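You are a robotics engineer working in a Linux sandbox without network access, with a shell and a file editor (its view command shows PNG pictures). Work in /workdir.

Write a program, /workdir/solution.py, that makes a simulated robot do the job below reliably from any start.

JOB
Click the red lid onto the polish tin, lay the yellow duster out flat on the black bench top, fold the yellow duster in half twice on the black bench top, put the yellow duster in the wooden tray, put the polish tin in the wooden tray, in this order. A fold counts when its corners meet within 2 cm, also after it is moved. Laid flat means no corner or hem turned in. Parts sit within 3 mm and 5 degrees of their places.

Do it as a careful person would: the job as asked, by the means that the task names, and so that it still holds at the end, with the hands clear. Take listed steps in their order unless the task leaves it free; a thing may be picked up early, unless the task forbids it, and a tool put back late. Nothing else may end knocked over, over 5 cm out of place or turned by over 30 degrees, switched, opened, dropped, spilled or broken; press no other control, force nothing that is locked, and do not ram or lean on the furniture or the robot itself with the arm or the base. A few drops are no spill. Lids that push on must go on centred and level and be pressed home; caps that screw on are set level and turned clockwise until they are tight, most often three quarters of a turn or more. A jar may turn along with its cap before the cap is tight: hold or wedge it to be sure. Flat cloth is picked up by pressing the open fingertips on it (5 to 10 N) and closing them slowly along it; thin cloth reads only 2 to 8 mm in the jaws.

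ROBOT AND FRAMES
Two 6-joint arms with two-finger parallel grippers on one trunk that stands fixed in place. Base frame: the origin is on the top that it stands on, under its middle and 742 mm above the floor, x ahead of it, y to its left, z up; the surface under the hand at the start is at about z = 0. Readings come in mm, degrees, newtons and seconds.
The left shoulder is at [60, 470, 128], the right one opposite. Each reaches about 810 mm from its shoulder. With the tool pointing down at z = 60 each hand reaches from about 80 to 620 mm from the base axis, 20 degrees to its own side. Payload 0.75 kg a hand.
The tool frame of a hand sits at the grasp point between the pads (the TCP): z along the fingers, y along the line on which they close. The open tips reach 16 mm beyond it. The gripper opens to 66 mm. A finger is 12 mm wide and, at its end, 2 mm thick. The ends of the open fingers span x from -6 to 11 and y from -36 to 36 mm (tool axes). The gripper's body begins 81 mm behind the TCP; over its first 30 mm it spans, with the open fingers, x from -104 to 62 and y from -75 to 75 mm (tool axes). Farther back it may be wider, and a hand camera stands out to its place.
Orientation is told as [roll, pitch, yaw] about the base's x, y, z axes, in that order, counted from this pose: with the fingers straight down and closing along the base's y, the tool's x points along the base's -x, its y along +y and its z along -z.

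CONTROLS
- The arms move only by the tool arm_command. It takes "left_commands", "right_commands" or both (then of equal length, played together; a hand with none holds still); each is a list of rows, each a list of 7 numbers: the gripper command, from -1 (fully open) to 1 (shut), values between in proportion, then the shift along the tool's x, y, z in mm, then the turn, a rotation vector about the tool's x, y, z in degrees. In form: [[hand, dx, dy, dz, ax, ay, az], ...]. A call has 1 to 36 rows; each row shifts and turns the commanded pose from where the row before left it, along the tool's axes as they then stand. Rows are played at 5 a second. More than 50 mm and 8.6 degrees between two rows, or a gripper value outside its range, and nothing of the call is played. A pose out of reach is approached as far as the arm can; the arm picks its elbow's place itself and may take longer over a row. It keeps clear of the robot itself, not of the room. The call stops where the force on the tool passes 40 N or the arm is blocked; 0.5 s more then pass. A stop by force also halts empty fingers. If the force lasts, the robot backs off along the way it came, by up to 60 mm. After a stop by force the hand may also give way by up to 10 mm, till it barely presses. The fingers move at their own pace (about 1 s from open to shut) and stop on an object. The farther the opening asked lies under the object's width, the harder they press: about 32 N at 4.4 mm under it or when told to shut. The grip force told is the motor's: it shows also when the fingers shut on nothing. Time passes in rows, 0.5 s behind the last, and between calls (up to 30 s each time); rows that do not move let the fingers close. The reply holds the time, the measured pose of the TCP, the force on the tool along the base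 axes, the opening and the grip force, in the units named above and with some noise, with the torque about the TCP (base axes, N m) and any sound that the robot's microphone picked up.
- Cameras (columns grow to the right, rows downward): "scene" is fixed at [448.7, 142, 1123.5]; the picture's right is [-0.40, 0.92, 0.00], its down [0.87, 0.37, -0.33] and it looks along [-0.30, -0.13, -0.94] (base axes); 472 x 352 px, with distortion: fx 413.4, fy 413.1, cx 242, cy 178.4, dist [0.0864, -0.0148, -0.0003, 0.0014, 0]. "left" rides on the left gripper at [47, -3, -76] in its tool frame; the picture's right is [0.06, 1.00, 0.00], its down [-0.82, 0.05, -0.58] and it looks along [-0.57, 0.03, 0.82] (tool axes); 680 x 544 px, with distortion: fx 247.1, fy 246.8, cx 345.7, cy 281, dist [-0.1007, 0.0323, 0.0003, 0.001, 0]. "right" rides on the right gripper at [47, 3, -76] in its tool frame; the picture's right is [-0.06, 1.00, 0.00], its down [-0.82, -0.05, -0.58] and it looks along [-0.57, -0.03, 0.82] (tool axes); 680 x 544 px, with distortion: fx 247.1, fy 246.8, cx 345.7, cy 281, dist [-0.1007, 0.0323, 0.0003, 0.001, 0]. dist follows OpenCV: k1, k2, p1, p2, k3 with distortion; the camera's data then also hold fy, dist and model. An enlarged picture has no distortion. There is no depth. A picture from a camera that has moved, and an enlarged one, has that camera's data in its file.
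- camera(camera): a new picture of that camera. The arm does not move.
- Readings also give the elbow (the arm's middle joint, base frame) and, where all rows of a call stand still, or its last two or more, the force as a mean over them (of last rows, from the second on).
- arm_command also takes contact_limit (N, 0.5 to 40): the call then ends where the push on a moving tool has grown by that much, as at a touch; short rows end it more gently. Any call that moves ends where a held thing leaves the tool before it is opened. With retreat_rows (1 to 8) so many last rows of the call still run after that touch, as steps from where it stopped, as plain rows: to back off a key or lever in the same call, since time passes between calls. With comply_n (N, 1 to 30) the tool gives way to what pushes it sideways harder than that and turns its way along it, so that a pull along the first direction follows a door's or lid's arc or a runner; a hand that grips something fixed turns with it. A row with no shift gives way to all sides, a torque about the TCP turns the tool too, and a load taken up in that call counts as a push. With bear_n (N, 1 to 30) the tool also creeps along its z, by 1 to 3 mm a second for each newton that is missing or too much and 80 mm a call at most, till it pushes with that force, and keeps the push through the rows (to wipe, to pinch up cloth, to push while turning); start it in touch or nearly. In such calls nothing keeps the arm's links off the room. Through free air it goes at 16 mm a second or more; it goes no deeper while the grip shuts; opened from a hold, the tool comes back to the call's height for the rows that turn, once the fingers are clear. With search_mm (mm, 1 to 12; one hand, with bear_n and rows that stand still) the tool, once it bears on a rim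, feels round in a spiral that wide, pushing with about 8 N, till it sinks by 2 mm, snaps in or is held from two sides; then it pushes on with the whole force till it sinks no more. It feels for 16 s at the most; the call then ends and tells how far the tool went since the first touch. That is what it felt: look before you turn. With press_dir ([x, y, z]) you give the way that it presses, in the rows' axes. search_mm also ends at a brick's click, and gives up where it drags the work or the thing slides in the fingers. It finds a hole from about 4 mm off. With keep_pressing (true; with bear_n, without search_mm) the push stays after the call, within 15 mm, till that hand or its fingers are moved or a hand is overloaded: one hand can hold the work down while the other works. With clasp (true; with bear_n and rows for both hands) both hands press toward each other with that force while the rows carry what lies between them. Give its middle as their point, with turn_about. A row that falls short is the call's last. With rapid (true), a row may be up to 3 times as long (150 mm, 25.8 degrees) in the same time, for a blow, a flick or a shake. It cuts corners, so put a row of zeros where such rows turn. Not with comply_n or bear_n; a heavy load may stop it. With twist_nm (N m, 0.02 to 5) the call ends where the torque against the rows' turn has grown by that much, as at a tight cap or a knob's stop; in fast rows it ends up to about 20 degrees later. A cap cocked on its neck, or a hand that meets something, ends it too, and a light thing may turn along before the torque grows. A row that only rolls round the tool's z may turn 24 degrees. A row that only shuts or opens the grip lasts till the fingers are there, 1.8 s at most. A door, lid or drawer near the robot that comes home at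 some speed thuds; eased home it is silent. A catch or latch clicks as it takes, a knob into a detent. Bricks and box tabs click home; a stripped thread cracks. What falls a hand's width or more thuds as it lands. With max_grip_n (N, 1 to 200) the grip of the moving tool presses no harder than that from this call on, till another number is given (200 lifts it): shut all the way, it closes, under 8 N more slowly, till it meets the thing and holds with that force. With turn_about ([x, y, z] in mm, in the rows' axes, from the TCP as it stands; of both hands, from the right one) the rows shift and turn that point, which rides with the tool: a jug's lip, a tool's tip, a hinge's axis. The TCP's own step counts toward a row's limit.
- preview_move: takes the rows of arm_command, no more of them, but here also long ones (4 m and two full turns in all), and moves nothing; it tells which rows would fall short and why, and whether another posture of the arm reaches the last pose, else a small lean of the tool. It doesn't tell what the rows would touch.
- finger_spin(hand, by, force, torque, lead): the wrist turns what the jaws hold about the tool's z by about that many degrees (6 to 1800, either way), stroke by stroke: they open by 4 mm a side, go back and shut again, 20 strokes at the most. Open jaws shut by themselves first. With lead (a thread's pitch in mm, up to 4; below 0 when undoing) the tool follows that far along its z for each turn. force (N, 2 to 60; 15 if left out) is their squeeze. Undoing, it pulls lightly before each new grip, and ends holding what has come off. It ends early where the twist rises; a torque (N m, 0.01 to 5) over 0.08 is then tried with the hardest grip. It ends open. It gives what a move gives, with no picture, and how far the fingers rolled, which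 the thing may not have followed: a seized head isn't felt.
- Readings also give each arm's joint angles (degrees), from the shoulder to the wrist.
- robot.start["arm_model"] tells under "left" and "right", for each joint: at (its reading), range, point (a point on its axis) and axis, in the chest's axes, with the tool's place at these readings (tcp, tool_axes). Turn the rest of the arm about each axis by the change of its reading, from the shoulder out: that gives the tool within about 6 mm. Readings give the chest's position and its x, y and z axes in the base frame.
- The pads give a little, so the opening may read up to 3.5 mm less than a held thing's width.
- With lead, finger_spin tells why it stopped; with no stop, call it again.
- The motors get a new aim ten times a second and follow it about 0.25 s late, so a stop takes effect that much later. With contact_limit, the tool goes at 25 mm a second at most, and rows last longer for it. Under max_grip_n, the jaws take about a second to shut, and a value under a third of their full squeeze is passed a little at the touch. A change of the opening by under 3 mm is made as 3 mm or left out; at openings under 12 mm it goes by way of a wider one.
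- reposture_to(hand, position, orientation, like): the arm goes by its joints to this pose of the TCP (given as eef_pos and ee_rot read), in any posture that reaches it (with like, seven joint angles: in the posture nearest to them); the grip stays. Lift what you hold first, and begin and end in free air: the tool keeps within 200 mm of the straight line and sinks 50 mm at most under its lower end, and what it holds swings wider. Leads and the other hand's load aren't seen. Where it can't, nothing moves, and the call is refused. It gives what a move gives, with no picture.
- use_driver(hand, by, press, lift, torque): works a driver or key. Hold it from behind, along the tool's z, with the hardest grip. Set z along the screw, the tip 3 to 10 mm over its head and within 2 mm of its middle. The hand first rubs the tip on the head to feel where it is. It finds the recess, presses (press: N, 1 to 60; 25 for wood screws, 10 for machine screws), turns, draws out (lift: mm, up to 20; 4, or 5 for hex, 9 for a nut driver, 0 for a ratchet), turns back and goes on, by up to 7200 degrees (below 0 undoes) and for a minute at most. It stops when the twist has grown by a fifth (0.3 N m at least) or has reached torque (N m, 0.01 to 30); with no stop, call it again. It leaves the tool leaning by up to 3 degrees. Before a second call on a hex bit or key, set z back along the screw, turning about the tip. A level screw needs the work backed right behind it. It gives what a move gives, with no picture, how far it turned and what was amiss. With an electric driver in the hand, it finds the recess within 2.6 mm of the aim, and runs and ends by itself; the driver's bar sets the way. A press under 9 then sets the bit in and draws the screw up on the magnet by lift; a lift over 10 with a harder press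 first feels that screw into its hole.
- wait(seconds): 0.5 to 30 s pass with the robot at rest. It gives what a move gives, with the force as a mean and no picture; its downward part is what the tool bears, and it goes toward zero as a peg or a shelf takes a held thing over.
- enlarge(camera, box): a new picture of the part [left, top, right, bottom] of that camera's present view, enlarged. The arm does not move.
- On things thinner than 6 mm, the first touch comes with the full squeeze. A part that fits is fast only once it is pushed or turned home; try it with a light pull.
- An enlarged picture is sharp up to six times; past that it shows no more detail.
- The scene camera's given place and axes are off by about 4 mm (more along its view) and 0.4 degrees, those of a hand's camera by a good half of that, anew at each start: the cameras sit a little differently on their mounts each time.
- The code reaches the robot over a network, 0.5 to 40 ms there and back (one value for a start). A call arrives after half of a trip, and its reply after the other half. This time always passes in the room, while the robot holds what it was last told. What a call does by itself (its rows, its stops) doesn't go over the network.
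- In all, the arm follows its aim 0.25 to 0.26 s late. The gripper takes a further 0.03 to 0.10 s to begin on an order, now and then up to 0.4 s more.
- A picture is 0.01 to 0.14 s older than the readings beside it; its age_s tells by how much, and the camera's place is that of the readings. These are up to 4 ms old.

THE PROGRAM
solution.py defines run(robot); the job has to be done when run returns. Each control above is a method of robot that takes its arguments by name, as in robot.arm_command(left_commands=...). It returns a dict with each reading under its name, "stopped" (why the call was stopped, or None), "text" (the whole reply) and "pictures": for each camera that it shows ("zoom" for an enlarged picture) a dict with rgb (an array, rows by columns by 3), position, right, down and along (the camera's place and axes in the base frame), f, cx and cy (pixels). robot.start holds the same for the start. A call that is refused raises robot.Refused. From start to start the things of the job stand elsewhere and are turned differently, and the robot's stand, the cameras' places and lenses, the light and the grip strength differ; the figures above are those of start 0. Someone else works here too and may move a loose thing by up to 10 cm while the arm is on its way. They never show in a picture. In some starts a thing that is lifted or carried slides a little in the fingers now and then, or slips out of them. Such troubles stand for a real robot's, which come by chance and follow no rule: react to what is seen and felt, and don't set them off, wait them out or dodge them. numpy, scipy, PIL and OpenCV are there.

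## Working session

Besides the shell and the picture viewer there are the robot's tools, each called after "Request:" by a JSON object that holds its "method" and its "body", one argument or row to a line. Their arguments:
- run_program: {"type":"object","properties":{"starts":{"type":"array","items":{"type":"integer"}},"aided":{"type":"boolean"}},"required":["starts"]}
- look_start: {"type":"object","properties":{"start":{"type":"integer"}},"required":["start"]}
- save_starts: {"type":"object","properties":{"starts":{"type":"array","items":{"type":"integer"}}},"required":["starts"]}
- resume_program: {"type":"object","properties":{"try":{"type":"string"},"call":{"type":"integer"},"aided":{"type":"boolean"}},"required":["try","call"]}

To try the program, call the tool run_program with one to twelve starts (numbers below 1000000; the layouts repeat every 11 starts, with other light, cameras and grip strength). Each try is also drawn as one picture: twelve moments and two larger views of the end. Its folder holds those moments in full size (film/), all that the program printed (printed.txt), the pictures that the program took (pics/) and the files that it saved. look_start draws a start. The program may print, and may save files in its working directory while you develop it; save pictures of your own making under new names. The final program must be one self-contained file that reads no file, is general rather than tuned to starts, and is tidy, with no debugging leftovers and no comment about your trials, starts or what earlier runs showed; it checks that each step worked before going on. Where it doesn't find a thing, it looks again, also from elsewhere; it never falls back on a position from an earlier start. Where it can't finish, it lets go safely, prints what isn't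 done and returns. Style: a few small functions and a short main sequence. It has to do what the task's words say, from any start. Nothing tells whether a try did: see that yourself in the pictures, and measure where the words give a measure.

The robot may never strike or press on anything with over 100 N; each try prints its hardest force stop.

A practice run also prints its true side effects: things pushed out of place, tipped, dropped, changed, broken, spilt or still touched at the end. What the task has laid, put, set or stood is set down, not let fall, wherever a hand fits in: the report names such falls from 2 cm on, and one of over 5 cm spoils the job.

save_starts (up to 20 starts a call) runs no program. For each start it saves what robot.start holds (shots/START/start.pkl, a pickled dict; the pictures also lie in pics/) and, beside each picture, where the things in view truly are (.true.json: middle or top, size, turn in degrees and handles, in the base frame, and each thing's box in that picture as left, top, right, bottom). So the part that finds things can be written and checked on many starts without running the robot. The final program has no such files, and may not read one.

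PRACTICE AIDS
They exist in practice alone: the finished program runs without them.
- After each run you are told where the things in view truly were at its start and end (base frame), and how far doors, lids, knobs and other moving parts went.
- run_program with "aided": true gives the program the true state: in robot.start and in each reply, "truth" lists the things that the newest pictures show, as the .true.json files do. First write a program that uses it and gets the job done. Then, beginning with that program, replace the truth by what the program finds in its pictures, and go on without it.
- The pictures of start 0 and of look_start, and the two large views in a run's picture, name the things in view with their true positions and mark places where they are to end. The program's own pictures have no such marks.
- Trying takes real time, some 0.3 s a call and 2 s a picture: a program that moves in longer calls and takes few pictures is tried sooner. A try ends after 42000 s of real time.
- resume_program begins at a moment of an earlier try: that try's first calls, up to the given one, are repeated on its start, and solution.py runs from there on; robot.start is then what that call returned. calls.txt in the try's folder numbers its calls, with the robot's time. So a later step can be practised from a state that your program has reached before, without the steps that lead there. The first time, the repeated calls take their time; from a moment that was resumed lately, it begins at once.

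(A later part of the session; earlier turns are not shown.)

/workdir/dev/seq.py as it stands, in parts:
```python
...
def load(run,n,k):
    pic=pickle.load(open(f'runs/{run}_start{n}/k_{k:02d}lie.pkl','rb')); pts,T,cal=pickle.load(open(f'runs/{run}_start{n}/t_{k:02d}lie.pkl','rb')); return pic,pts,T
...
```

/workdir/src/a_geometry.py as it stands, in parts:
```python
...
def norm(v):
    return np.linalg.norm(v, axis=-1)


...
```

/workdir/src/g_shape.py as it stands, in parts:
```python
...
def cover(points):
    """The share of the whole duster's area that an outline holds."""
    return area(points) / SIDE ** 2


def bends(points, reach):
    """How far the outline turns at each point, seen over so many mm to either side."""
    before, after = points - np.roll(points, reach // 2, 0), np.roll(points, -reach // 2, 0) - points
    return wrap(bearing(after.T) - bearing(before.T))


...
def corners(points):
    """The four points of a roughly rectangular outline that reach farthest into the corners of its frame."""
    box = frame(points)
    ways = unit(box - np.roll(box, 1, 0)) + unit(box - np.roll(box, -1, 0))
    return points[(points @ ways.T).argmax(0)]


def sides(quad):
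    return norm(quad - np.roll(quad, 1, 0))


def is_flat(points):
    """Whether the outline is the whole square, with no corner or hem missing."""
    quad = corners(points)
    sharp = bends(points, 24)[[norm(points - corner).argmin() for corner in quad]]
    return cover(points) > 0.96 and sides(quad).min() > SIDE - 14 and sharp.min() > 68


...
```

```bash
cd /workdir; cat dev/devlib.py dev/full.py dev/e18.py dev/fake.py dev/seq.py build.sh; ls runs | tail -30; nproc
```

```text
import pickle, time, os, json, glob
np.set_printoptions(precision=1, suppress=True, linewidth=200)
T0 = time.time(); N = [0]
def log(*a):
    with open('log.txt', 'a') as f: print(*a, file=f)
def start_no(): return int(os.getcwd().split('start')[-1].split('_')[0])
def run_no(): return int(os.getcwd().split('/')[-1][:3]) if 'runs' in os.getcwd() else 0
def now(rig): return f"t={rig.reading['time_s']:.0f}"
def truth(rig, name):
    return ([x for x in rig.reading.get('truth', []) if x['name'] == name and ('centre' in x or 'bench' in name)] + [None])[0]
def true_corners(rig):
    d = truth(rig, 'yellow duster'); return None if d is None else np.array(d['own_corners'])
def dust(rig, tag=''):
    d = truth(rig, 'yellow duster')
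    if d is None: return log('   duster', tag)
    C = np.array(d['own_corners']); D = norm(C[:, None] - C); pairs = min(max(D[0, 1], D[2, 3]), max(D[0, 3], D[1, 2]))
    log('   duster', tag, np.int32(C).tolist(), 'open', d['lies_open'], 'top', d['top_z'], f'pairs {pairs:.0f} all {D.max():.0f}')
def show(rig, tag, hands=HANDS):
    for h in hands:
        p, R = rig.pose(h)
        log(f"   {tag} {now(rig)} {h} tip={fingertips((p, R))} z={np.round(R[:,2],2).tolist()} F={rig.reading[h+'_ft_force']} w={rig.width(h)} q={rig.joints(h)} {rig.reading['stopped'] or ''}")
def keep(name, pic):
    pickle.dump(pic, open(f'k_{name}.pkl', 'wb')); cv2.imwrite(f'k_{name}.png', pic['rgb'][..., ::-1]); return pic
def hooked(name, owner=None):
    def wrapper(f):
        if owner: old = getattr(owner, name); setattr(owner, name, lambda *a, **k: f(old, *a, **k))
        else: old = globals()[name]; globals()[name] = lambda *a, **k: f(old, *a, **k)
    return wrapper
def told(name):
    @hooked(name)
    def _(old, rig, *a, **k):
        log(f'> {name} {now(rig)}', *[x if not isinstance(x, np.ndarray) or x.size < 4 else '.' for x in a if not isinstance(x, dict)]); out = old(rig, *a, **k)
        if isinstance(out, (bool, np.bool_)): log(f'< {name} {out}')
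        return out
@hooked('look_at', Rig)
def _(old, rig, *a): rig.last = old(rig, *a); return rig.last
@hooked('send', Rig)
def _(old, rig, rows, **k):
    ok = old(rig, rows, **k)
    if not ok: log('   STOP', now(rig), rig.reading['stopped'], {h: (fingertips(rig.pose(h)), rig.reading[h + '_ft_force']) for h in rows})
    return ok
@hooked('survey')
def _(old, rig, *a):
    points = old(rig, *a); N[0] += 1; keep(f'{N[0]:02d}lie', rig.last); q = corners(points)
    if 'truth' in rig.reading: rig.look('scene')
    dust(rig, f"LIE {N[0]} {now(rig)} cover={cover(points):.3f} sides={sides(q)} frame={sides(frame(points))[:2]}")
    pickle.dump((points, truth(rig, 'yellow duster'), rig.calibration.values), open(f't_{N[0]:02d}lie.pkl', 'wb')); return points
@hooked('pinch_up')
def _(old, rig, poses, pinch):
    out = old(rig, poses, pinch)
    log(f'   pinch {now(rig)} {tuple(pinch)} {out}', *[f"{h} at {fingertips(p)[:2]} closing {bearing(p[1][:, 1]):.0f} lean {np.degrees(np.arccos(-p[1][2, 2])):.0f} w={rig.width(h)}" for h, p in poses.items()]); return out
@hooked('calibrate')
def _(old, rig):
    f = [x for x in sorted(glob.glob(f'/workdir/runs/*_start{start_no()}/cal.pkl')) if int(x.split('/')[3][:3]) >= 7]
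    if f: rig.calibration = Calibration(pickle.load(open(f[-1], 'rb'))[1])
    else: old(rig); pickle.dump((None, rig.calibration.values), open('cal.pkl', 'wb'))
def begin(robot):
    rig = Rig(robot); rig.near, rig.far = HANDS if start_no() % 11 == 7 else HANDS[::-1]; calibrate(rig); return rig
CAP = 640
for name in 'put_lid_on press_lid move_tin fetch draw_out lay_down fold_once fold_again steer tow slide_into_tray'.split(): told(name)
@hooked('survey')
def _(old, rig, *a):
    if rig.reading['time_s'] > CAP: raise Trouble('time is up')
    return old(rig, *a)
@hooked('locate_tray')
def _(old, rig):
    t = old(rig); log('   tray', t.middle, round(bearing(t.length)), (truth(rig, 'wooden tray') or {}).get('centre')); return t
@hooked('find_tin')
def _(old, rig):
    t = old(rig); log('   tin', now(rig), t, (truth(rig, 'polish tin lid') or {}).get('centre')); return t
@hooked('follow')
def _(old, rig, paths, pace, rest=0):
    old(rig, paths, pace, rest)
    if rest: keep(f'{N[0]:02d}hang', rig.look(rig.near)); dust(rig, f'hang w={[rig.width(h) for h in HANDS]}')
def closing_slants(): return [(90, -45, 45, 0), (-45, 90, 45, 0), (45, 90, -45, 0), (0, 45, -45, 90)][start_no() % 4]
TOW_HEIGHT, TOW_TILT = [(70, 20), (58, 0), (85, 30)][start_no() % 3]
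def tow(rig, hand, spot, closing, pinch, shift, height):
    pose = first(reaching(hand, spot, yaw, (yaw, yaw + 180), range(0, 48, 2)) for yaw in yaws_for(hand, spot, closing))
    hover(rig, {hand: pose}, pinch.opening, 1.5); pinch_up(rig, {hand: pose}, pinch); keep(f'{N[0]}up', rig.look(hand)); dust(rig, 'up')
    rig.move({hand: [(pose[0] + k * shift + z * Z, pose[1]) for k, z in ((0.1, height * 0.7), (0.3, height), (0.6, height))]}, pace=16); keep(f'{N[0]}high', rig.look(hand)); keep(f'{N[0]}scene', rig.look_at(spot, 170)); dust(rig, 'high')
    rig.move({hand: [(pose[0] + k * shift + z * Z, pose[1]) for k, z in ((0.9, 20), (1, 8))]}, pace=16)
    rig.grip([hand], 0, 4, bear_n=4, keep_pressing=True); rig.grip([hand], pinch.opening, 3, bear_n=4); rig.lift([hand], 60)
    return survey(rig, 8)
def run(robot):
    rig = begin(robot); s = side(rig.near)
    points = survey(rig); log(fold_again(rig, points)); points = survey(rig, 8)
    quad = corners(points); a, b = sorted(quad, key=lambda c: -c[0])[:2]; out = unit((a + b) / 2 - quad.mean(0))
    edge = crossing(points, quad.mean(0), out)
    points = tow(rig, rig.far, edge - 8 * out, bearing(out) + 90, Pinch(46, 16), 60 * out, 55)
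    quad = corners(points); tip = max(quad, key=lambda c: c[0] - s * c[1]); out = unit(tip - quad.mean(0))
    points = tow(rig, rig.far, tip - 22 * out, bearing(out) + 90, Pinch(64, 6), vec(0, -70 * s, 0), 55)
"""dry run: an ideal arm without physics, to catch coding errors and poses out of reach"""
import pickle, sys, os, runpy, numpy as np, json, glob
os.makedirs('/tmp/dry_start%s'%sys.argv[1],exist_ok=True); os.chdir('/tmp/dry_start%s'%sys.argv[1]); open('log.txt','w')
S=runpy.run_path('/workdir/solution.py'); G=S['run'].__globals__; globals().update({k:v for k,v in G.items() if not k.startswith('__')})
class Fake:
    class Refused(Exception): pass
    def __init__(s,n):
        s.start=pickle.load(open(f'/workdir/shots/{n}/start.pkl','rb')); s.T=json.load(open(f'/workdir/shots/{n}/pics/000_scene.true.json'))['things']
        s.r=dict(s.start); s.r.update(text='heard: snap',stopped=None); s.P={h:(vec(*s.r[h+'_eef_pos']),Rotation.from_euler('xyz',s.r[h+'_ee_rot'],degrees=True).as_matrix()@FINGERS_DOWN) for h in HANDS}; s.q={h:inverse(h,*s.P[h]) for h in HANDS}; s.n=0; s.thick=55
    def arm_command(s,rapid=False,**k):
        s.n+=1; json.dumps(k)
        for h in HANDS:
            rows=k.get(h+'_commands')
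            if not rows: continue
            assert len(rows)<=36; p,R=s.P[h]; assert not (rapid and 'bear_n' in k)
            for r in rows:
                assert norm(vec(*r[1:4]))<=(150 if rapid else 50) and norm(vec(*r[4:]))<=(25.8 if rapid else 8.6),r
                p=p+R@r[1:4]; R=R@turn(r[4:]); q=inverse(h,p,R,s.q[h][3])
                if np.any(q<vec(-174,-104,16,-174,-104,-174)) or np.any(q>vec(172,70,170,172,125,172)) or np.abs(q-s.q[h]).max()>35: print('call',s.n,'t',round(s.r['time_s'],1),h,'LIMIT',p,q,s.q[h])
                if not has_room(p,R): print('t',round(s.r['time_s'],1),h,'TRUNK',p)
                s.q[h]=q
            s.P[h]=p,R; n=len(rows); m=-1 if h=='left' else 1
            s.r.update({h+'_eef_pos':p.tolist(),h+'_ee_rot':Rotation.from_matrix(R@FINGERS_DOWN).as_euler('xyz',degrees=True).tolist(),h+'_joint angles':[m*q[0],q[1],0,q[2],m*q[3],q[4],m*q[5]],h+'_gripper_width':max(s.thick,33*(1-rows[-1][0]))})
        s.r['time_s']+=n*0.2+0.5; return dict(s.r)
    def camera(s,camera): return dict(s.r)
    def wait(s,seconds): s.r['time_s']+=seconds; return dict(s.r)
    def enlarge(s,camera,box): return {'pictures':{'zoom':s.start['pictures'][camera]}}
f=Fake(int(sys.argv[1])); where={t['name']:vec(*t.get('centre',t.get('top',[0,0,0]))) for t in f.T}; s=1 if int(sys.argv[1])%11==7 else -1
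G['calibrate']=lambda rig:None; Rig.PLAY=np.zeros(6)
G['undisturbed']=lambda *a:True
G['find_round']=lambda pic,thing,*a,**k:(at(where.get('polish tin lid' if thing.name=='red lid' else 'polish tin',vec(300,300*s,0)),thing.top),thing.radius)
G['lid_in_hand']=lambda rig,hand,pic,held:held
old_down=G['set_down']
def set_down(rig,hand,spot,h): old_down(rig,hand,spot,h); where['polish tin']=spot
G['set_down']=set_down
old_pack=G['pack_tin']
def rect(c,w,h,a=0):
    Q=[c+turn(a*Z)@vec(i*w/2,j*h/2,0) for i,j in((1,1),(-1,1),(-1,-1),(1,-1))]
    return evened(np.concatenate([np.linspace(Q[k-1],Q[k],120,endpoint=False) for k in range(4)]))
heap=rect(at(where['yellow duster'],0),110,200); tray=G['locate_tray'](type('R',(Rig,),{'near':'left' if s>0 else 'right'})(f))
seq=[heap,heap,rect(vec(240,170*s,0),90,280,10),rect(vec(240,170*s,0),230,290,20),rect(vec(235,170*s,0),310,310,3),rect(vec(233,92*s,0),312,155,2),rect(vec(246,92*s,0),157,157,-2)]
slot=tray.middle+50*tray.length; berth=slot-246*tray.across; berth[0]=max(berth[0],145)
seq+=[rect(berth,157,157,bearing(tray.length)),rect(slot,157,157,bearing(tray.length))]
def survey(rig,z=3):
    park(rig,rest=2); f.thick=3 if len(seq)>1 else 55; log('survey',now(rig),len(seq)); return seq.pop(0)
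G['survey']=survey
S['run'](f); print('time',round(f.r['time_s']),'calls',f.n,'left',len(seq))
import sys,glob,pickle,re
sys.path.insert(0,'dev'); from mont import mont
exec(''.join(open(f).read() for f in sorted(glob.glob('src/[a-h]_*.py'))))
def load(run,n,k):
    pic=pickle.load(open(f'runs/{run}_start{n}/k_{k:02d}lie.pkl','rb')); pts,T,cal=pickle.load(open(f'runs/{run}_start{n}/t_{k:02d}lie.pkl','rb')); return pic,pts,T
def pinches(run,n,k):
    s=open(f'runs/{run}_start{n}/log.txt').read(); m=re.search(rf'LIE {k} .*?\n(.*?)(duster LIE|$)',s,re.S)
    return [(float(a),float(b),float(c),float(w)) for a,b,c,w in re.findall(r'at \[ *([-\d.]+) +([-\d.]+) *\] closing ([-\d]+) lean \d+ w=([\d.]+)',m.group(1))] if m else []
def top(pic,T=None,half=225,mid=(235,-170),step=2.2,label='',grips=(),s=1):
    C=None if T is None else np.array(T['own_corners'])
    M=Map((mid[0],mid[1]*s),half,step); im=M.draw(pic,pic['rgb'],z=3)[0][...,::-1].copy()
    if C is not None:
        for c in C:
            p=on_level(pic,project(pic,c),3)[0]; cv2.circle(im,tuple(np.int32(M.cell(p))),int(8/step)+1,(0,255,0) if c[2]<6 else (255,0,0),1)
    for x,y,c,w in grips: cv2.line(im,*[tuple(np.int32(M.cell(vec(x,y,0)+d*heading(c)))) for d in (-20,20)],(0,0,255) if w>0.6 else (255,0,255),2)
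    im=im.transpose(1,0,2)[::-1,::-1].copy()   # x up, y left
    cv2.putText(im,label,(3,14),0,0.45,(255,255,255),1); return im
if __name__=='__main__':
    run=sys.argv[1]; ims=[]; lo,hi=int(sys.argv[2]),int(sys.argv[3]); cols=min(hi-lo+1,10); w=min(2000//cols,450)
    for n in sys.argv[4:]:
        for k in range(lo,hi+1):
            try: pic,pts,T=load(run,n,k); ims.append(top(pic,T,step=450/w,label=f'{n}:{k} {cover(pts):.2f}',grips=pinches(run,n,k),s=-1 if int(n)%11==7 else 1))
            except FileNotFoundError: ims.append(np.zeros((w,w,3),np.uint8))
    mont(ims,'v/a.png',cols,w)
#!/bin/bash
cd /workdir; cat src/[a-y]_*.py dev/devlib.py "$@" > solution.py; python3 -m py_compile solution.py
017_start6
018_start6
019_start6
020_start6
021_start6
022_start6
023_start6
024_start6
025_start6
026_start6
027_start6
028_start6
029_start6
030_start6
031_start6
032_start6
033_start6
034_start6
035_start0
035_start1
035_start10
035_start16
035_start2
035_start3
035_start4
035_start5
035_start6
035_start7
035_start8
035_start9
2
```

```bash
cd /workdir; cat > dev/o10.py <<'E'
import sys; sys.path.insert(0,'dev'); from seq import *
run=sys.argv[1]; lo=float(sys.argv[2]) if len(sys.argv)>2 else 0.92; ims=[]
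for d in sorted(glob.glob(f'runs/{run}_start*')):
    n=d.split('start')[1]
    for f in sorted(glob.glob(d+'/t_*lie.pkl')):
        k=int(f.split('t_')[-1][:2]); pic,pts,T=load(run,n,k)
        if cover(pts)<lo or T is None: continue
        C=np.array(T['own_corners']); q=corners(pts); sharp=bends(pts,24)[[norm(pts-c).argmin() for c in q]]
        print(f'{n}:{k} cov {cover(pts):.3f} open {T["lies_open"]} top {T["top_z"]} sides',np.int32(np.sort(sides(q))),'true',np.int32(np.sort(sides(C))),'sharp',np.int32(np.sort(sharp))[:2],'in',np.int32(np.sort([norm((q-c)[:,:2]).min() for c in C]))[2:],'z',int(C[:,2].max()),int(is_flat(pts)))
print(T)
E
python3 dev/o10.py 035 0.935; python3 dev/o9.py 035 | tail -20
```

```text
10:6 cov 0.962 open 0.97 top 13.0 sides [292 305 305 310] true [294 307 312 315] sharp [80 80] in [6 8] z 4 0
10:7 cov 0.963 open 0.96 top 9.0 sides [298 299 301 304] true [302 302 303 308] sharp [67 82] in [6 7] z 5 0
10:9 cov 0.952 open 0.95 top 19.0 sides [266 298 300 301] true [254 281 302 305] sharp [59 70] in [ 7 27] z 1 0
10:10 cov 0.969 open 0.97 top 16.0 sides [286 298 303 304] true [286 302 307 310] sharp [68 72] in [7 8] z 1 0
10:11 cov 0.957 open 0.97 top 12.0 sides [289 295 297 299] true [294 301 302 303] sharp [52 74] in [7 8] z 8 0
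10:12 cov 0.969 open 0.97 top 18.0 sides [282 287 301 305] true [282 294 305 306] sharp [66 66] in [ 5 11] z 7 0
10:13 cov 0.954 open 0.95 top 19.0 sides [282 299 301 302] true [286 302 304 306] sharp [76 77] in [5 7] z 6 0
10:16 cov 0.961 open 0.97 top 18.0 sides [282 289 299 300] true [283 295 301 302] sharp [38 73] in [5 7] z 11 0
10:17 cov 0.966 open 0.98 top 14.0 sides [294 294 295 296] true [298 298 299 299] sharp [73 75] in [6 7] z 3 0
10:18 cov 0.959 open 0.96 top 13.0 sides [282 288 294 301] true [286 293 295 309] sharp [67 75] in [5 8] z 4 0
2:11 cov 0.966 open 0.97 top 13.0 sides [294 295 297 298] true [296 298 303 304] sharp [66 74] in [3 4] z 8 0
2:12 cov 0.964 open 0.98 top 13.0 sides [293 295 297 297] true [298 300 301 304] sharp [68 73] in [3 4] z 8 0
2:13 cov 0.938 open 0.94 top 17.0 sides [274 291 299 301] true [279 294 301 305] sharp [71 74] in [3 4] z 8 0
2:14 cov 0.951 open 0.96 top 16.0 sides [280 289 299 302] true [282 295 300 306] sharp [71 77] in [4 4] z 5 0
3:7 cov 0.972 open 0.97 top 13.0 sides [299 302 302 303] true [297 305 308 309] sharp [69 74] in [5 6] z 9 0
3:8 cov 0.986 open 0.98 top 23.0 sides [288 300 302 310] true [282 306 309 312] sharp [52 61] in [ 6 10] z 4 0
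3:9 cov 1.000 open 0.99 top 10.0 sides [303 307 308 312] true [305 308 309 309] sharp [69 75] in [5 8] z 10 1
3:20 cov 0.972 open 0.97 top 15.0 sides [267 296 307 310] true [263 274 302 308] sharp [48 56] in [ 8 53] z 14 0
4:13 cov 0.965 open 0.97 top 19.0 sides [286 299 303 309] true [286 304 308 310] sharp [64 78] in [3 4] z 9 0
4:14 cov 0.946 open 0.94 top 17.0 sides [284 285 299 307] true [282 284 301 301] sharp [59 74] in [ 7 11] z 9 0
4:15 cov 0.969 open 0.97 top 17.0 sides [295 295 303 309] true [297 302 305 308] sharp [66 75] in [4 4] z 12 0
4:18 cov 0.953 open 0.94 top 15.0 sides [286 286 306 311] true [275 290 309 312] sharp [72 79] in [ 3 14] z 7 0
4:19 cov 0.936 open 0.94 top 16.0 sides [270 297 299 308] true [272 298 308 312] sharp [43 74] in [2 7] z 1 0
5:6 cov 0.954 open 0.95 top 17.0 sides [293 302 307 308] true [281 302 311 313] sharp [77 81] in [5 9] z 9 0
5:7 cov 0.960 open 0.96 top 14.0 sides [289 306 309 312] true [295 311 311 317] sharp [82 82] in [5 6] z 6 0
5:8 cov 0.961 open 0.95 top 12.0 sides [302 305 307 310] true [306 310 311 314] sharp [82 85] in [4 6] z 7 1
6:11 cov 0.959 open 0.96 top 14.0 sides [258 295 300 309] true [266 268 298 302] sharp [47 68] in [ 3 45] z 1 0
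6:12 cov 0.955 open 0.95 top 13.0 sides [261 293 301 305] true [263 264 297 304] sharp [45 65] in [ 4 44] z 1 0
6:16 cov 0.963 open 0.97 top 18.0 sides [282 293 302 303] true [284 296 305 309] sharp [72 77] in [2 3] z 5 0
6:17 cov 0.961 open 0.96 top 15.0 sides [283 296 296 304] true [283 301 303 307] sharp [66 79] in [3 4] z 4 0
6:18 cov 0.974 open 0.98 top 13.0 sides [294 295 298 303] true [293 302 302 306] sharp [75 78] in [2 6] z 4 0
6:19 cov 0.967 open 0.97 top 11.0 sides [293 300 301 306] true [295 300 306 310] sharp [72 74] in [2 4] z 4 0
6:20 cov 0.967 open 0.96 top 13.0 sides [291 296 301 304] true [292 299 305 305] sharp [65 81] in [1 3] z 5 0
6:21 cov 0.943 open 0.94 top 16.0 sides [264 299 303 305] true [264 303 307 307] sharp [61 68] in [3 3] z 5 0
7:9 cov 0.944 open 0.94 top 21.0 sides [287 290 293 300] true [279 288 291 296] sharp [46 47] in [11 11] z 21 0
7:10 cov 0.962 open 0.96 top 21.0 sides [267 290 301 307] true [282 286 289 295] sharp [47 48] in [16 32] z 21 0
7:12 cov 0.974 open 0.96 top 16.0 sides [295 297 298 307] true [289 298 298 299] sharp [52 66] in [ 3 14] z 16 0
7:13 cov 0.972 open 0.97 top 16.0 sides [293 294 295 309] true [289 291 296 298] sharp [54 68] in [ 7 15] z 16 0
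7:14 cov 0.974 open 0.97 top 14.0 sides [287 299 300 309] true [285 295 297 303] sharp [46 63] in [ 6 19] z 11 0
7:16 cov 0.951 open 0.96 top 20.0 sides [290 297 299 301] true [284 299 301 302] sharp [60 67] in [4 6] z 14 0
7:17 cov 0.975 open 0.96 top 15.0 sides [287 296 302 303] true [287 293 301 305] sharp [47 62] in [3 6] z 15 0
7:18 cov 0.976 open 0.97 top 15.0 sides [295 295 298 299] true [294 295 296 304] sharp [45 68] in [4 5] z 15 0
7:19 cov 0.975 open 0.98 top 17.0 sides [288 294 297 298] true [288 294 294 301] sharp [44 64] in [4 6] z 16 0
7:20 cov 0.960 open 0.96 top 23.0 sides [275 293 296 299] true [276 293 295 299] sharp [46 68] in [3 6] z 16 0
7:21 cov 0.960 open 0.96 top 23.0 sides [273 293 295 299] true [276 293 295 299] sharp [45 67] in [4 5] z 16 0
8:7 cov 0.964 open 0.97 top 15.0 sides [285 295 304 311] true [289 299 312 314] sharp [59 71] in [6 7] z 2 0
8:8 cov 0.953 open 0.96 top 17.0 sides [296 297 300 303] true [297 303 305 308] sharp [67 78] in [5 8] z 3 0
8:9 cov 0.949 open 0.96 top 13.0 sides [283 287 297 310] true [284 292 300 313] sharp [67 69] in [3 6] z 11 0
8:11 cov 0.935 open 0.94 top 20.0 sides [273 294 296 309] true [256 292 296 315] sharp [75 75] in [ 6 24] z 1 0
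9:14 cov 0.957 open 0.96 top 17.0 sides [290 294 305 307] true [296 298 307 311] sharp [76 81] in [4 5] z 10 0
9:16 cov 0.945 open 0.95 top 16.0 sides [300 302 305 307] true [305 306 310 310] sharp [67 84] in [2 4] z 16 0
{'name': 'yellow duster', 'centre': [239.0, -149.0, 4.0], 'corners': [[79.0, -21.0, 1.0], [75.0, -293.0, 7.0], [380.0, -305.0, 1.0], [388.0, 4.0, 17.0]], 'top_z': 31.0, 'own_corners': [[75.0, -293.0, 7.0], [380.0, -305.0, 1.0], [388.0, 4.0, 17.0], [79.0, -21.0, 1.0]], 'lies_open': 0.87}
6 18 -x ['0:-1/1', 'diag:-1/4'] tail ['-4/1', '-2/2'] 0.98 -> 0.97 hang z [36, 67, 292, 297]
6 20 -x ['90:-1/1', 'diag:-3/1'] tail ['-3/1', '-1/5'] 0.96 -> 0.94 hang z [40, 63, 296, 311]
7 7 +x ['0:6/21', '0:-1/1'] tail ['2/13', '-2/6'] 0.67 -> 0.88 hang z [35, 61, 299, 308]
7 9 -x ['0:-1/1', '0:-4/4'] tail ['1/6', '3/21'] 0.94 -> 0.96 hang z [8, 66, 289, 290]
7 10 +x ['0:1/5', '0:7/12'] tail ['-5/2', '-2/11'] 0.96 -> 0.93 hang z [39, 42, 266, 310]
8 5 +x ['0:-7/4', '90:-3/4'] tail ['-2/8', '-2/1'] 0.5 -> 0.8 hang z [36, 93, 282, 292]
8 6 -x ['diag:-3/1', '90:-0/1'] tail ['-5/2', '-7/1'] 0.8 -> 0.97 hang z [38, 47, 292, 329]
8 9 +x ['90:-8/1', '90:-4/3'] tail ['21/1', '-1/7'] 0.96 -> 0.84 hang z [59, 62, 309, 315]
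8 10 -x ['0:10/1', '90:1/1'] tail ['-5/1', '-7/1'] 0.84 -> 0.94 hang z [53, 87, 293, 317]
9 12 +x ['90:-5/13', 'across:-2/14'] tail ['-2/1', '-5/1'] 0.93 -> 0.88 hang z [31, 42, 278, 302]
9 13 -x ['diag:-5/1', 'across:-0/10'] tail ['-2/1', '-4/9'] 0.88 -> 0.96 hang z [34, 80, 288, 318]
9 14 +x ['across:-2/20', 'across:-2/6'] tail ['-1/6', '-3/11'] 0.96 -> 0.88 hang z [28, 58, 320, 326]
9 15 -x ['across:-4/2', 'across:-2/10'] tail ['-2/1', '-2/16'] 0.88 -> 0.95 hang z [28, 78, 307, 312]
9 17 +x ['across:0/33', 'across:8/1'] tail ['-1/7', '-5/1'] 0.94 -> 0.88 hang z [44, 70, 261, 319]
90 34 turned in 0.029411764705882353 high 0.08823529411764706
0 27 turned in 0.25925925925925924 high 0.14814814814814814
diag 21 turned in 0.047619047619047616 high 0.0
across 14 turned in 0.07142857142857142 high 0.35714285714285715
+x 26 tail turned in 0.2692307692307692 open 0.9011538461538462 0.91 from 0.8769230769230769
-x 22 tail turned in 0.045454545454545456 open 0.9036363636363636 0.96 from 0.8736363636363634
```

```bash
cd /workdir; python3 dev/seq.py 035 3 12 0 2 5 6 10 9; grep -v "^   duster\|pinch" runs/035_start6/log.txt | head -30
```

```text
> put_lid_on t=2 right [1.6 0.  0. ]
< put_lid_on True
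> press_lid t=28 right
< press_lid True
   tin t=39 [ 253.  -213.2   38.5] [251.0, -213.0, 33.0]
> move_tin t=39 right [ 253.  -213.2   38.5] [ 280. -540.    0.] 12
   tin t=54 [ 281.5 -540.1   38.5] [278.0, -539.0, 33.0]
> fetch t=54 .
> draw_out t=80 . [240. -10.   0.] Pinch(opening=38, force=10, slant=0)
> lay_down t=127
> draw_out t=171 . [107.6 -93.3  18.6] Pinch(opening=42, force=12, slant=0)
> lay_down t=225
   STOP t=236 stopped in row 5 (left hand): the arm was blocked (hand on the robot's body); the commanded pose is now the measured one {'left': (array([101.7, -24.9,  14.9]), [0.0, 8.1, 0.4]), 'right': (array([  91.3, -150.8,   14.6]), [-1.5, -1.5, -0.2])}
> lay_down t=282
> lay_down t=316
> lay_down t=398
   STOP t=432 stopped in row 3 (right hand): the held thing left the tool; the commanded pose is now the measured one {'left': (array([353.7, -19.4,   6.8]), [-0.2, 0.9, -0.8]), 'right': (array([ 98.1, -38.8,   4.3]), [0.6, -0.5, 0.4])}
> lay_down t=456
> lay_down t=491
   STOP t=525 stopped in row 3 (right hand): the held thing left the tool; the commanded pose is now the measured one {'left': (array([108.2, -37.5,   2.7]), [0.2, -6.1, 0.2]), 'right': (array([  95.2, -309.4,   13.5]), [0.9, -2.5, 1.3])}
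> lay_down t=550
   STOP t=585 stopped in row 3 (right hand): the held thing left the tool; the commanded pose is now the measured one {'left': (array([364.7, -25.6,   9.9]), [-5.8, 10.8, -2.2]), 'right': (array([ 365.7, -293.8,    9.5]), [1.2, 1.0, 0.3])}
> lay_down t=613
> lay_down t=647
```

View /workdir/v/a.png

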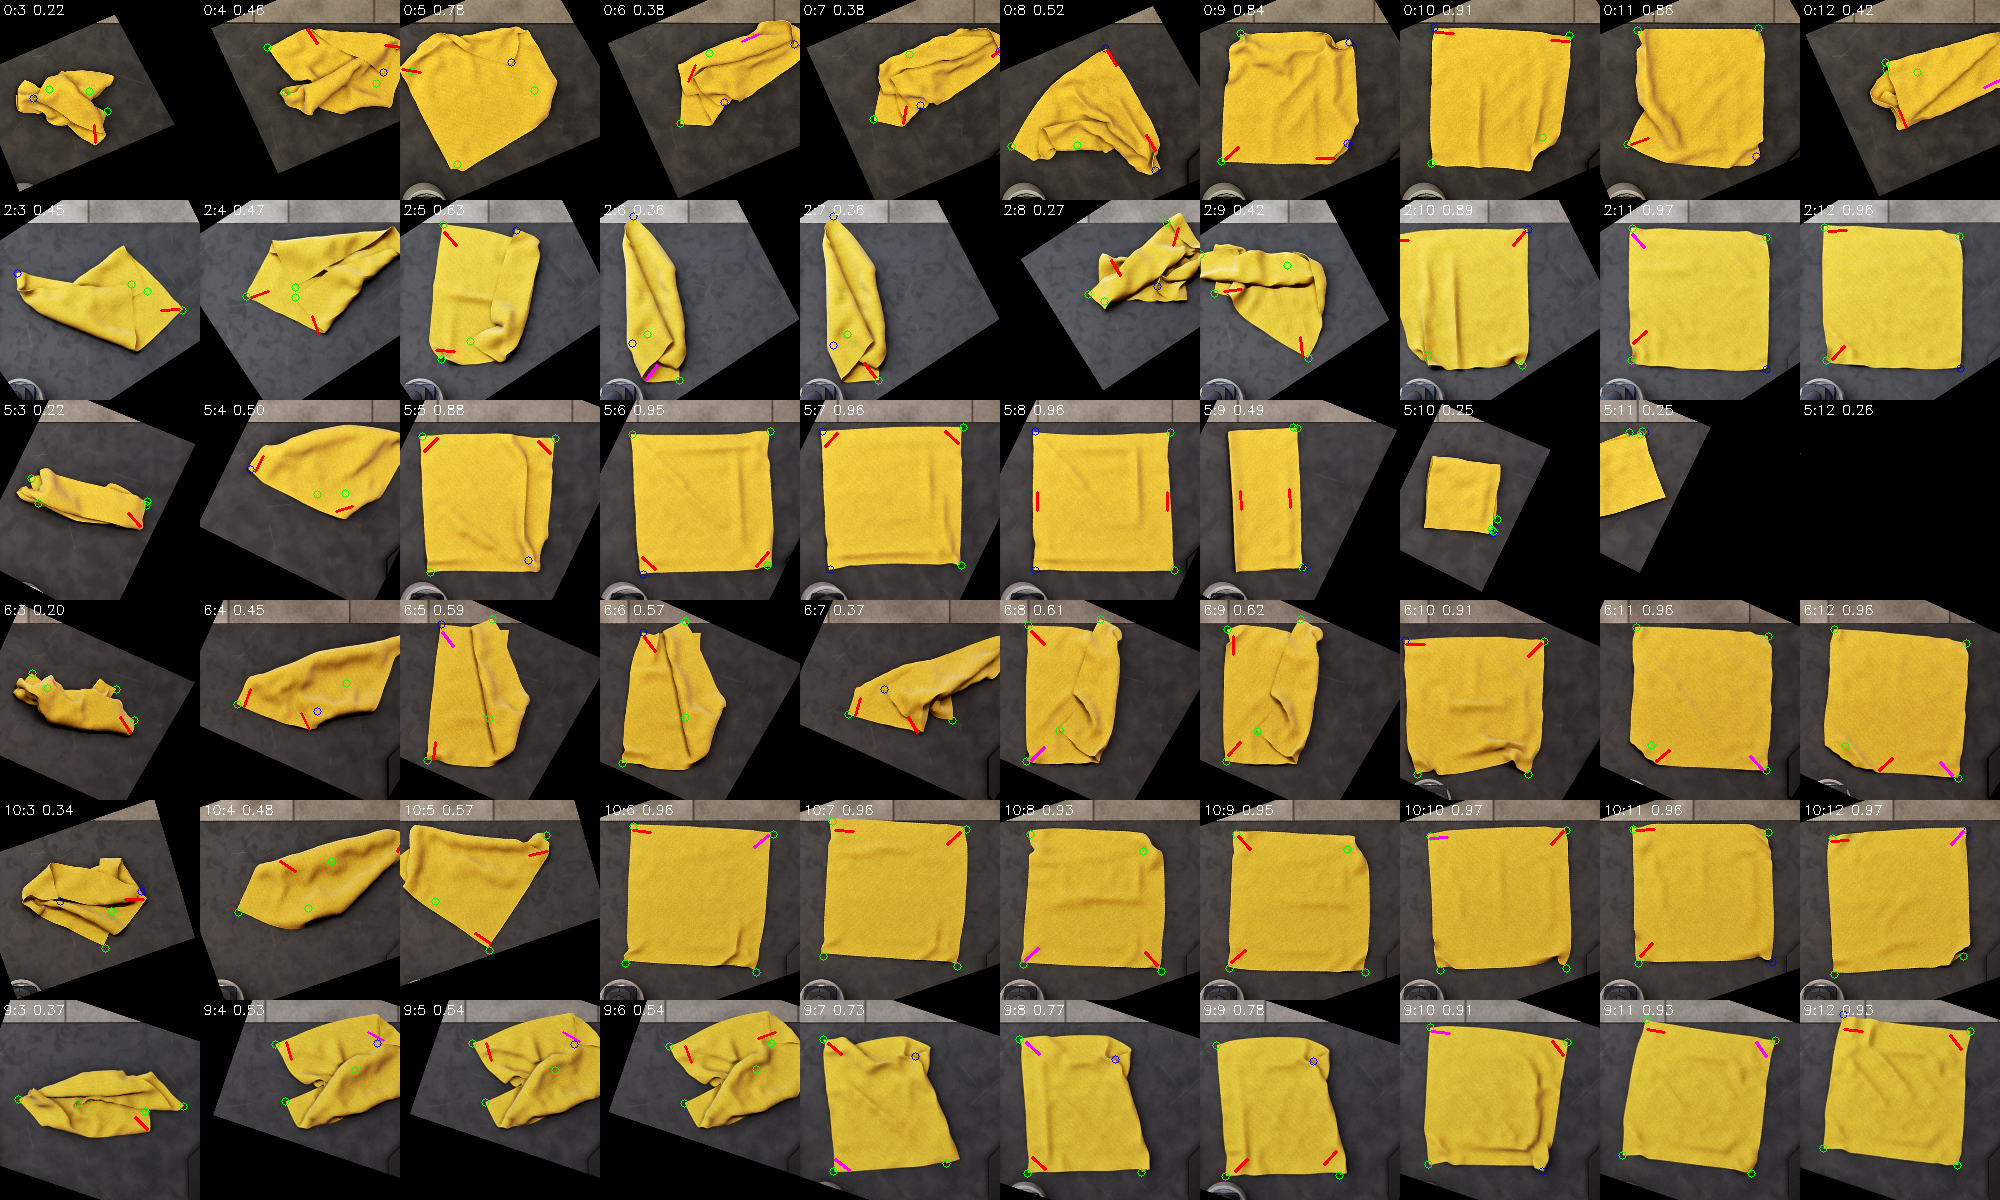

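```bash
cd /workdir; grep -A12 "LIE 14 " runs/035_start2/log.txt | cut -c1-330; for n in 0 1 2 3 4 5 6 7 8 9 10 16; do echo "== $n"; grep -B2 "left the tool" runs/035_start$n/log.txt | grep "STOP" | sed 's/the commanded pose is now the measured one//; s/array//g' | cut -c1-200; grep "hang w=" runs/035_start$n/log.txt | grep -o "w=\[[^]]*\]" | tr '\n' ' '; echo; done
```

```text
   duster LIE 14 t=432 cover=0.951 sides=[280.1 299.6 302.3 289.4] frame=[315.2 313.8] [[404, -296, 5], [359, -4, 1], [77, -10, 1], [98, -310, 2]] open 0.96 top 16.0 pairs 301 all 434
   pinch t=451 (42, 12, 0) True left at [333.6 -28.4] closing 91 lean 0 w=2.2 right at [101.4 -33.1] closing -44 lean 4 w=2.2
> lay_down t=451
   duster hang w=[2.2, 2.2] [[489, 10, 26], [432, 39, 267], [226, -99, 273], [241, -150, 15]] open 0.13 top 296.0 pairs 263 all 377
   duster LIE 15 t=461 cover=0.162 sides=[201.4 120.9 165.6  42.6] frame=[194.6 122.1] [[391, -14, -78], [439, 4, -87], [302, -155, 1], [222, -107, 1]] open 0.22 top 39.0 pairs 93 all 259
> draw_out t=461 . [ 108.9 -133.1   16.2] Pinch(opening=38, force=10, slant=0)
   pinch t=474 (38, 10, 0) True right at [375.9 -45.3] closing 133 lean 0 w=2.9
   duster LIE 16 t=490 cover=0.323 sides=[132.3 195.4 116.3 271.5] frame=[156.9 278.2] [[310, -144, 1], [397, -344, 6], [319, -361, 1], [234, -211, 1]] open 0.34 top 44.0 pairs 101 all 218
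   pinch t=512 (38, 10, 0) True left at [ 238.4 -237. ] closing 23 lean 42 w=2.2 right at [ 292.9 -386.3] closing 68 lean 20 w=2.8
> lay_down t=512
   duster hang w=[2.1, 2.8] [[479, 43, 216], [498, -207, 121], [522, -166, 268], [461, -25, 116]] open 0.19 top 321.0 pairs 154 all 268
   duster LIE 17 t=527 cover=0.377 sides=[110.3 195.4 181.6 280.4] frame=[203.7 288.3] [[187, 59, 1], [315, -194, 9], [156, -182, 14], [232, -53, 1]] open 0.4 top 54.0 pairs 160 all 284
> draw_out t=527 . [112.  -98.5  16.3] Pinch(opening=38, force=10, slant=0)
== 0
   STOP t=207 stopped in row 3 (right hand): the held thing left the tool;  {'left': (([ 296.8, -153.7,    8.2]), [-0.3, -1.6, 1.2]), 'right': (([ 367.1, -287.5,   10.2]), [0.2, -0.4, -0.7])}
   STOP t=417 stopped in row 3 (right hand): the held thing left the tool;  {'left': (([ 201.5, -175.5,   10.7]), [0.5, -6.8, -0.1]), 'right': (([ 264.7, -381.6,   16.8]), [2.8, 2.2, 0.1])}
w=[2.2, 2.6] w=[1.8, 3.6] w=[1.6, 2.6] w=[2.2, 2.4] w=[2.6, 2.2] w=[3.8, 2.4] w=[1.8, 2.6] w=[2.4, 2.6] w=[2.6, 2.6] w=[2.2, 1.6] w=[1.8, 2.4] 
== 1
   STOP t=262 stopped in row 3 (left hand): the held thing left the tool;  {'left': (([ 127.7, -148.2,   11.7]), [-1.1, 4.8, -0.9]), 'right': (([ 299.1, -313.3,   15.5]), [1.3, -0.5, 0.2])}
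w=[3.1, 2.5] w=[2.5, 2.8] w=[3.1, 2.8] w=[2.2, 3.1] w=[2.8, 1.7] w=[2.2, 2.2] w=[2.0, 2.2] w=[2.0, 2.5] w=[2.2, 2.2] 
== 2
   STOP t=174 stopped in row 8 (right hand): the held thing left the tool;  {'left': (([ 92.2, -38.5, 189.9]), [0.6, -1.8, 2.9]), 'right': (([328.8, -86.7, 190. ]), [-6.8, -7.5, -3.6])}
   STOP t=405 stopped in row 12 (left hand): the arm was blocked (arm near the robot's body);  {'left': (([ 84.5, -28.1,  28.9]), [-0.6, 7.2, 0.7]), 'right': (([  92.7, -283.6,   27.9]), [1.0, -0.3, 3
   STOP t=425 stopped in row 3 (right hand): the held thing left the tool;  {'left': (([352.3, -44.6,   6.9]), [-3.1, 6.1, -0.2]), 'right': (([ 368.3, -291.8,   11.7]), [0.2, -0.2, 0.5])}
   STOP t=580 stopped in row 3 (right hand): the held thing left the tool;  {'left': (([ 293.6, -155.1,    6.3]), [-0.4, 1.0, 0.6]), 'right': (([ 363.8, -336. ,   17.2]), [-0.6, -0.3, 0.1])}
w=[2.7, 2.7] w=[2.2, 0.0] w=[2.7, 2.9] w=[3.5, 2.5] w=[2.7, 2.7] w=[2.2, 2.4] w=[2.2, 2.2] w=[2.1, 2.8] w=[6.2, 1.8] w=[2.1, 1.8] 
== 3
   STOP t=491 stopped in row 3 (left hand): the held thing left the tool;  {'left': (([ 96.9, -99.7,   7.1]), [-0.1, 4.5, 0.0]), 'right': (([ 319. , -236.9,   10.4]), [0.3, -0.4, -0.3])}
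w=[2.2, 2.9] w=[2.5, 2.5] w=[2.5, 2.5] w=[2.2, 2.9] w=[2.9, 2.5] w=[2.2, 1.8] w=[3.6, 3.2] w=[2.9, 2.2] w=[2.2, 1.8] w=[2.5, 2.9] w=[2.5, 2.2] w=[2.9, 1.8] w=[2.5, 1.8] w=[2.9, 2.5] 
== 4
   STOP t=112 stopped in row 3 (right hand): the held thing left the tool;  {'right': (([ 288.9, -101.2,    4.2]), [-1.0, 0.1, -0.5])}
   STOP t=564 stopped in row 3 (left hand): the held thing left the tool;  {'left': (([127.7, -23.7,   5.5]), [-0.6, -4.9, 0.5]), 'right': (([ 102. , -244.6,   16.6]), [0.7, -1.7, 1.0])}
w=[2.2, 2.0] w=[2.6, 2.6] w=[2.4, 2.2] w=[2.6, 1.3] w=[2.6, 3.1] w=[2.4, 2.4] w=[2.2, 2.2] w=[2.4, 2.4] w=[2.0, 2.2] w=[2.2, 2.2] w=[2.2, 2.2] w=[2.2, 2.2] w=[2.2, 2.4] w=[2.6, 2.2] 
== 5
w=[2.7, 3.5] w=[2.6, 2.7] w=[2.6, 2.7] w=[2.9, 2.6] w=[2.4, 1.9] w=[4.2, 3.4] w=[3.4, 2.2] w=[3.0, 1.9] w=[2.6, 3.0] w=[4.3, 2.4] w=[2.4, 2.6] 
== 6
   STOP t=432 stopped in row 3 (right hand): the held thing left the tool;  {'left': (([353.7, -19.4,   6.8]), [-0.2, 0.9, -0.8]), 'right': (([ 98.1, -38.8,   4.3]), [0.6, -0.5, 0.4])}
   STOP t=525 stopped in row 3 (right hand): the held thing left the tool;  {'left': (([108.2, -37.5,   2.7]), [0.2, -6.1, 0.2]), 'right': (([  95.2, -309.4,   13.5]), [0.9, -2.5, 1.3])}
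   STOP t=585 stopped in row 3 (right hand): the held thing left the tool;  {'left': (([364.7, -25.6,   9.9]), [-5.8, 10.8, -2.2]), 'right': (([ 365.7, -293.8,    9.5]), [1.2, 1.0, 0.3])}
w=[2.7, 2.2] w=[1.9, 3.1] w=[3.0, 2.1] w=[1.9, 2.9] w=[2.1, 2.1] w=[2.9, 2.9] w=[2.2, 2.5] w=[2.5, 2.7] w=[2.2, 2.2] w=[2.5, 2.9] 
== 7
   STOP t=349 stopped in row 3 (right hand): the held thing left the tool;  {'left': (([115.2, 288.5,  19.7]), [-0.5, 1.6, -0.1]), 'right': (([107.3,  -7.3,   3.7]), [-0.6, 1.1, 0.3])}
w=[9.8, 2.0] w=[2.3, 2.0] w=[2.0, 2.7] w=[2.3, 3.1] w=[2.0, 2.3] w=[2.3, 2.3] w=[2.0, 2.3] 
== 8
   STOP t=225 stopped in row 3 (left hand): the held thing left the tool;  {'left': (([367.7, -14.9,   8.4]), [-2.9, 3.1, 0.2]), 'right': (([ 371.3, -287.6,    9.9]), [2.2, 1.3, 0.2])}
   STOP t=250 stopped in row 3 (left hand): the held thing left the tool;  {'left': (([364.4, -34.1,   6.8]), [-1.6, 0.2, -0.6]), 'right': (([109.9, -37.8,   3.7]), [0.2, 3.3, -0.2])}
   STOP t=345 stopped in row 3 (right hand): the held thing left the tool;  {'left': (([373.6, -50.9,   8. ]), [2.4, -1.3, 0.3]), 'right': (([ 354.2, -316.8,   10.9]), [-2.9, -1.8, 0.5])}
   STOP t=410 stopped in row 10 (right hand): the held thing left the tool;  {'right': (([172.5, -75.7, 326. ]), [-1.8, -7.5, -5.4])}
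   STOP t=512 stopped in row 3 (right hand): the held thing left the tool;  {'right': (([ 170.8, -199. ,   14. ]), [0.0, -0.2, 1.0])}
w=[2.3, 1.9] w=[2.7, 2.3] w=[2.3, 2.7] w=[2.7, 2.7] w=[2.7, 0.8] w=[1.5, 1.5] w=[1.9, 1.9] w=[1.9, 2.7] w=[2.7, 2.7] 
== 9
   STOP t=231 stopped in row 3 (left hand): the held thing left the tool;  {'left': (([350.2, -20.5,   8.3]), [3.8, -6.6, 0.3]), 'right': (([ 86.3, -47.7,   7.9]), [0.3, -1.1, -0.6])}
   STOP t=256 stopped in row 3 (left hand): the held thing left the tool;  {'left': (([346.3, -16.2,  10.4]), [0.7, -2.0, 0.4]), 'right': (([ 91. , -36.6,   4.6]), [0.8, 0.3, 1.2])}
   STOP t=319 stopped in row 3 (left hand): the held thing left the tool;  {'left': (([383.6, -34. ,  10.2]), [-5.9, 9.6, -1.2]), 'right': (([ 342.9, -302.8,   11. ]), [-2.0, -1.5, -0.1])}
   STOP t=352 stopped in row 3 (right hand): the held thing left the tool;  {'left': (([391.2, -71.8,   9.2]), [-4.7, 9.2, -1.5]), 'right': (([ 342.5, -312.9,   10.5]), [-2.8, -1.7, 0.7])}
   STOP t=522 stopped in row 3 (right hand): the held thing left the tool;  {'left': (([371.2, -28. ,   9.3]), [3.7, -6.7, 0.9]), 'right': (([ 369.7, -294.7,   10.9]), [-1.0, 1.4, -0.1])}
   STOP t=581 stopped in row 3 (left hand): the held thing left the tool;  {'left': (([108.2, -16.7,   5.4]), [-0.8, -3.2, -0.3]), 'right': (([ 101.3, -295.2,   16.7]), [0.0, -0.5, 1.1])}
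   STOP t=640 stopped in row 3 (right hand): the held thing left the tool;  {'left': (([367.7, -14.3,  11.9]), [-4.6, 9.0, -0.3]), 'right': (([ 353.3, -286.6,   11.1]), [-0.5, 0.1, -0.2])}
w=[2.7, 2.1] w=[3.0, 2.7] w=[2.4, 2.7] w=[2.4, 2.7] w=[2.4, 2.7] w=[2.4, 2.4] w=[2.4, 2.7] w=[2.4, 2.4] 
== 10
   STOP t=190 stopped in row 3 (right hand): the held thing left the tool;  {'left': (([387.7, -37.2,   6.2]), [-1.8, 3.3, -0.4]), 'right': (([ 358.2, -312. ,   10.8]), [-0.9, -1.7, 1.2])}
   STOP t=304 stopped in row 3 (left hand): the held thing left the tool;  {'left': (([374.3, -29.8,   6.1]), [-4.3, 6.2, -1.1]), 'right': (([ 366.1, -301.5,    9.5]), [-1.1, -1.2, 0.4])}
   STOP t=363 stopped in row 3 (right hand): the held thing left the tool;  {'left': (([364.4, -33.4,   5.4]), [0.4, 0.5, 0.4]), 'right': (([ 365.4, -304.2,   10.5]), [-1.3, 0.0, -0.3])}
   STOP t=549 stopped in row 2 (left hand): the held thing left the tool;  {'left': (([105.3,  -2.9,  35.5]), [0.0, -2.3, 0.5]), 'right': (([ 107.8, -265.1,   43. ]), [0.9, -1.1, -0.3])}
w=[2.7, 2.3] w=[1.9, 2.3] w=[2.3, 2.3] w=[2.3, 2.3] w=[2.7, 2.3] w=[2.7, 1.9] w=[3.0, 2.3] w=[2.3, 2.7] w=[2.7, 2.3] w=[0.0, 2.7] w=[1.9, 1.9] 
== 16
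   STOP t=312 stopped in row 3 (left hand): the held thing left the tool;  {'left': (([381.1,  -2.6,  11.4]), [-2.4, 3.6, -1.1]), 'right': (([ 372.1, -243.2,    8.4]), [-0.3, -0.5, -0.2])}
   STOP t=424 stopped in row 3 (left hand): the held thing left the tool;  {'left': (([383.1, -13.3,   9.1]), [-5.2, 8.3, -0.3]), 'right': (([ 369.2, -250.6,    6.4]), [0.1, -0.5, -0.8])}
w=[3.0, 2.9] w=[2.7, 2.5] w=[2.3, 3.0] w=[0.9, 2.5] w=[2.1, 2.9] w=[1.7, 2.9] w=[1.7, 2.7] w=[2.3, 2.5] w=[2.3, 2.3] w=[2.3, 2.3] w=[2.1, 4.0] 
```

```bash
cd /workdir; cat runs/035_start2/printed.txt | tail -20; ls runs/035_start2 | head -80; tail -25 runs/035_start2/calls.txt | cut -c1-200
```

```text
Stopped, as time is up: the duster is not folded and in the tray; the tin is not in the tray
calls.txt
film
film.png
k_01lie.pkl
k_01lie.png
k_02lie.pkl
k_02lie.png
k_03lie.pkl
k_03lie.png
k_04hang.pkl
k_04hang.png
k_04lie.pkl
k_04lie.png
k_05hang.pkl
k_05hang.png
k_05lie.pkl
k_05lie.png
k_06lie.pkl
k_06lie.png
k_07lie.pkl
k_07lie.png
k_08hang.pkl
k_08hang.png
k_08lie.pkl
k_08lie.png
k_09hang.pkl
k_09hang.png
k_09lie.pkl
k_09lie.png
k_10hang.pkl
k_10hang.png
k_10lie.pkl
k_10lie.png
k_11lie.pkl
k_11lie.png
k_12hang.pkl
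k_12hang.png
k_12lie.pkl
k_12lie.png
k_13lie.pkl
k_13lie.png
k_14hang.pkl
k_14hang.png
k_14lie.pkl
k_14lie.png
k_15lie.pkl
k_15lie.png
k_16hang.pkl
k_16hang.png
k_16lie.pkl
k_16lie.png
k_17lie.pkl
k_17lie.png
k_18lie.pkl
k_18lie.png
k_19hang.pkl
k_19hang.png
k_19lie.pkl
k_19lie.png
k_20hang.pkl
k_20hang.png
k_20lie.pkl
k_20lie.png
log.txt
pics
printed.txt
solution.py
t_01lie.pkl
t_02lie.pkl
t_03lie.pkl
t_04lie.pkl
t_05lie.pkl
t_06lie.pkl
t_07lie.pkl
t_08lie.pkl
t_09lie.pkl
t_10lie.pkl
t_11lie.pkl
t_12lie.pkl
t_13lie.pkl
392 627.0 s arm_command
393 628.0 s arm_command
394 631.3 s arm_command
395 631.3 s camera
396 631.4 s enlarge
397 631.4 s camera
398 635.1 s arm_command
399 636.8 s arm_command
400 637.5 s arm_command
401 638.3 s arm_command
402 639.0 s arm_command
403 639.7 s arm_command
404 641.4 s arm_command
405 642.4 s arm_command
406 643.5 s arm_command
407 645.2 s arm_command
408 646.1 s arm_command
409 647.7 s arm_command
410 649.4 s arm_command
411 654.5 s arm_command
412 654.5 s camera
413 659.1 s arm_command
414 661.5 s arm_command
415 662.4 s arm_command
416 665.1 s arm_command
```

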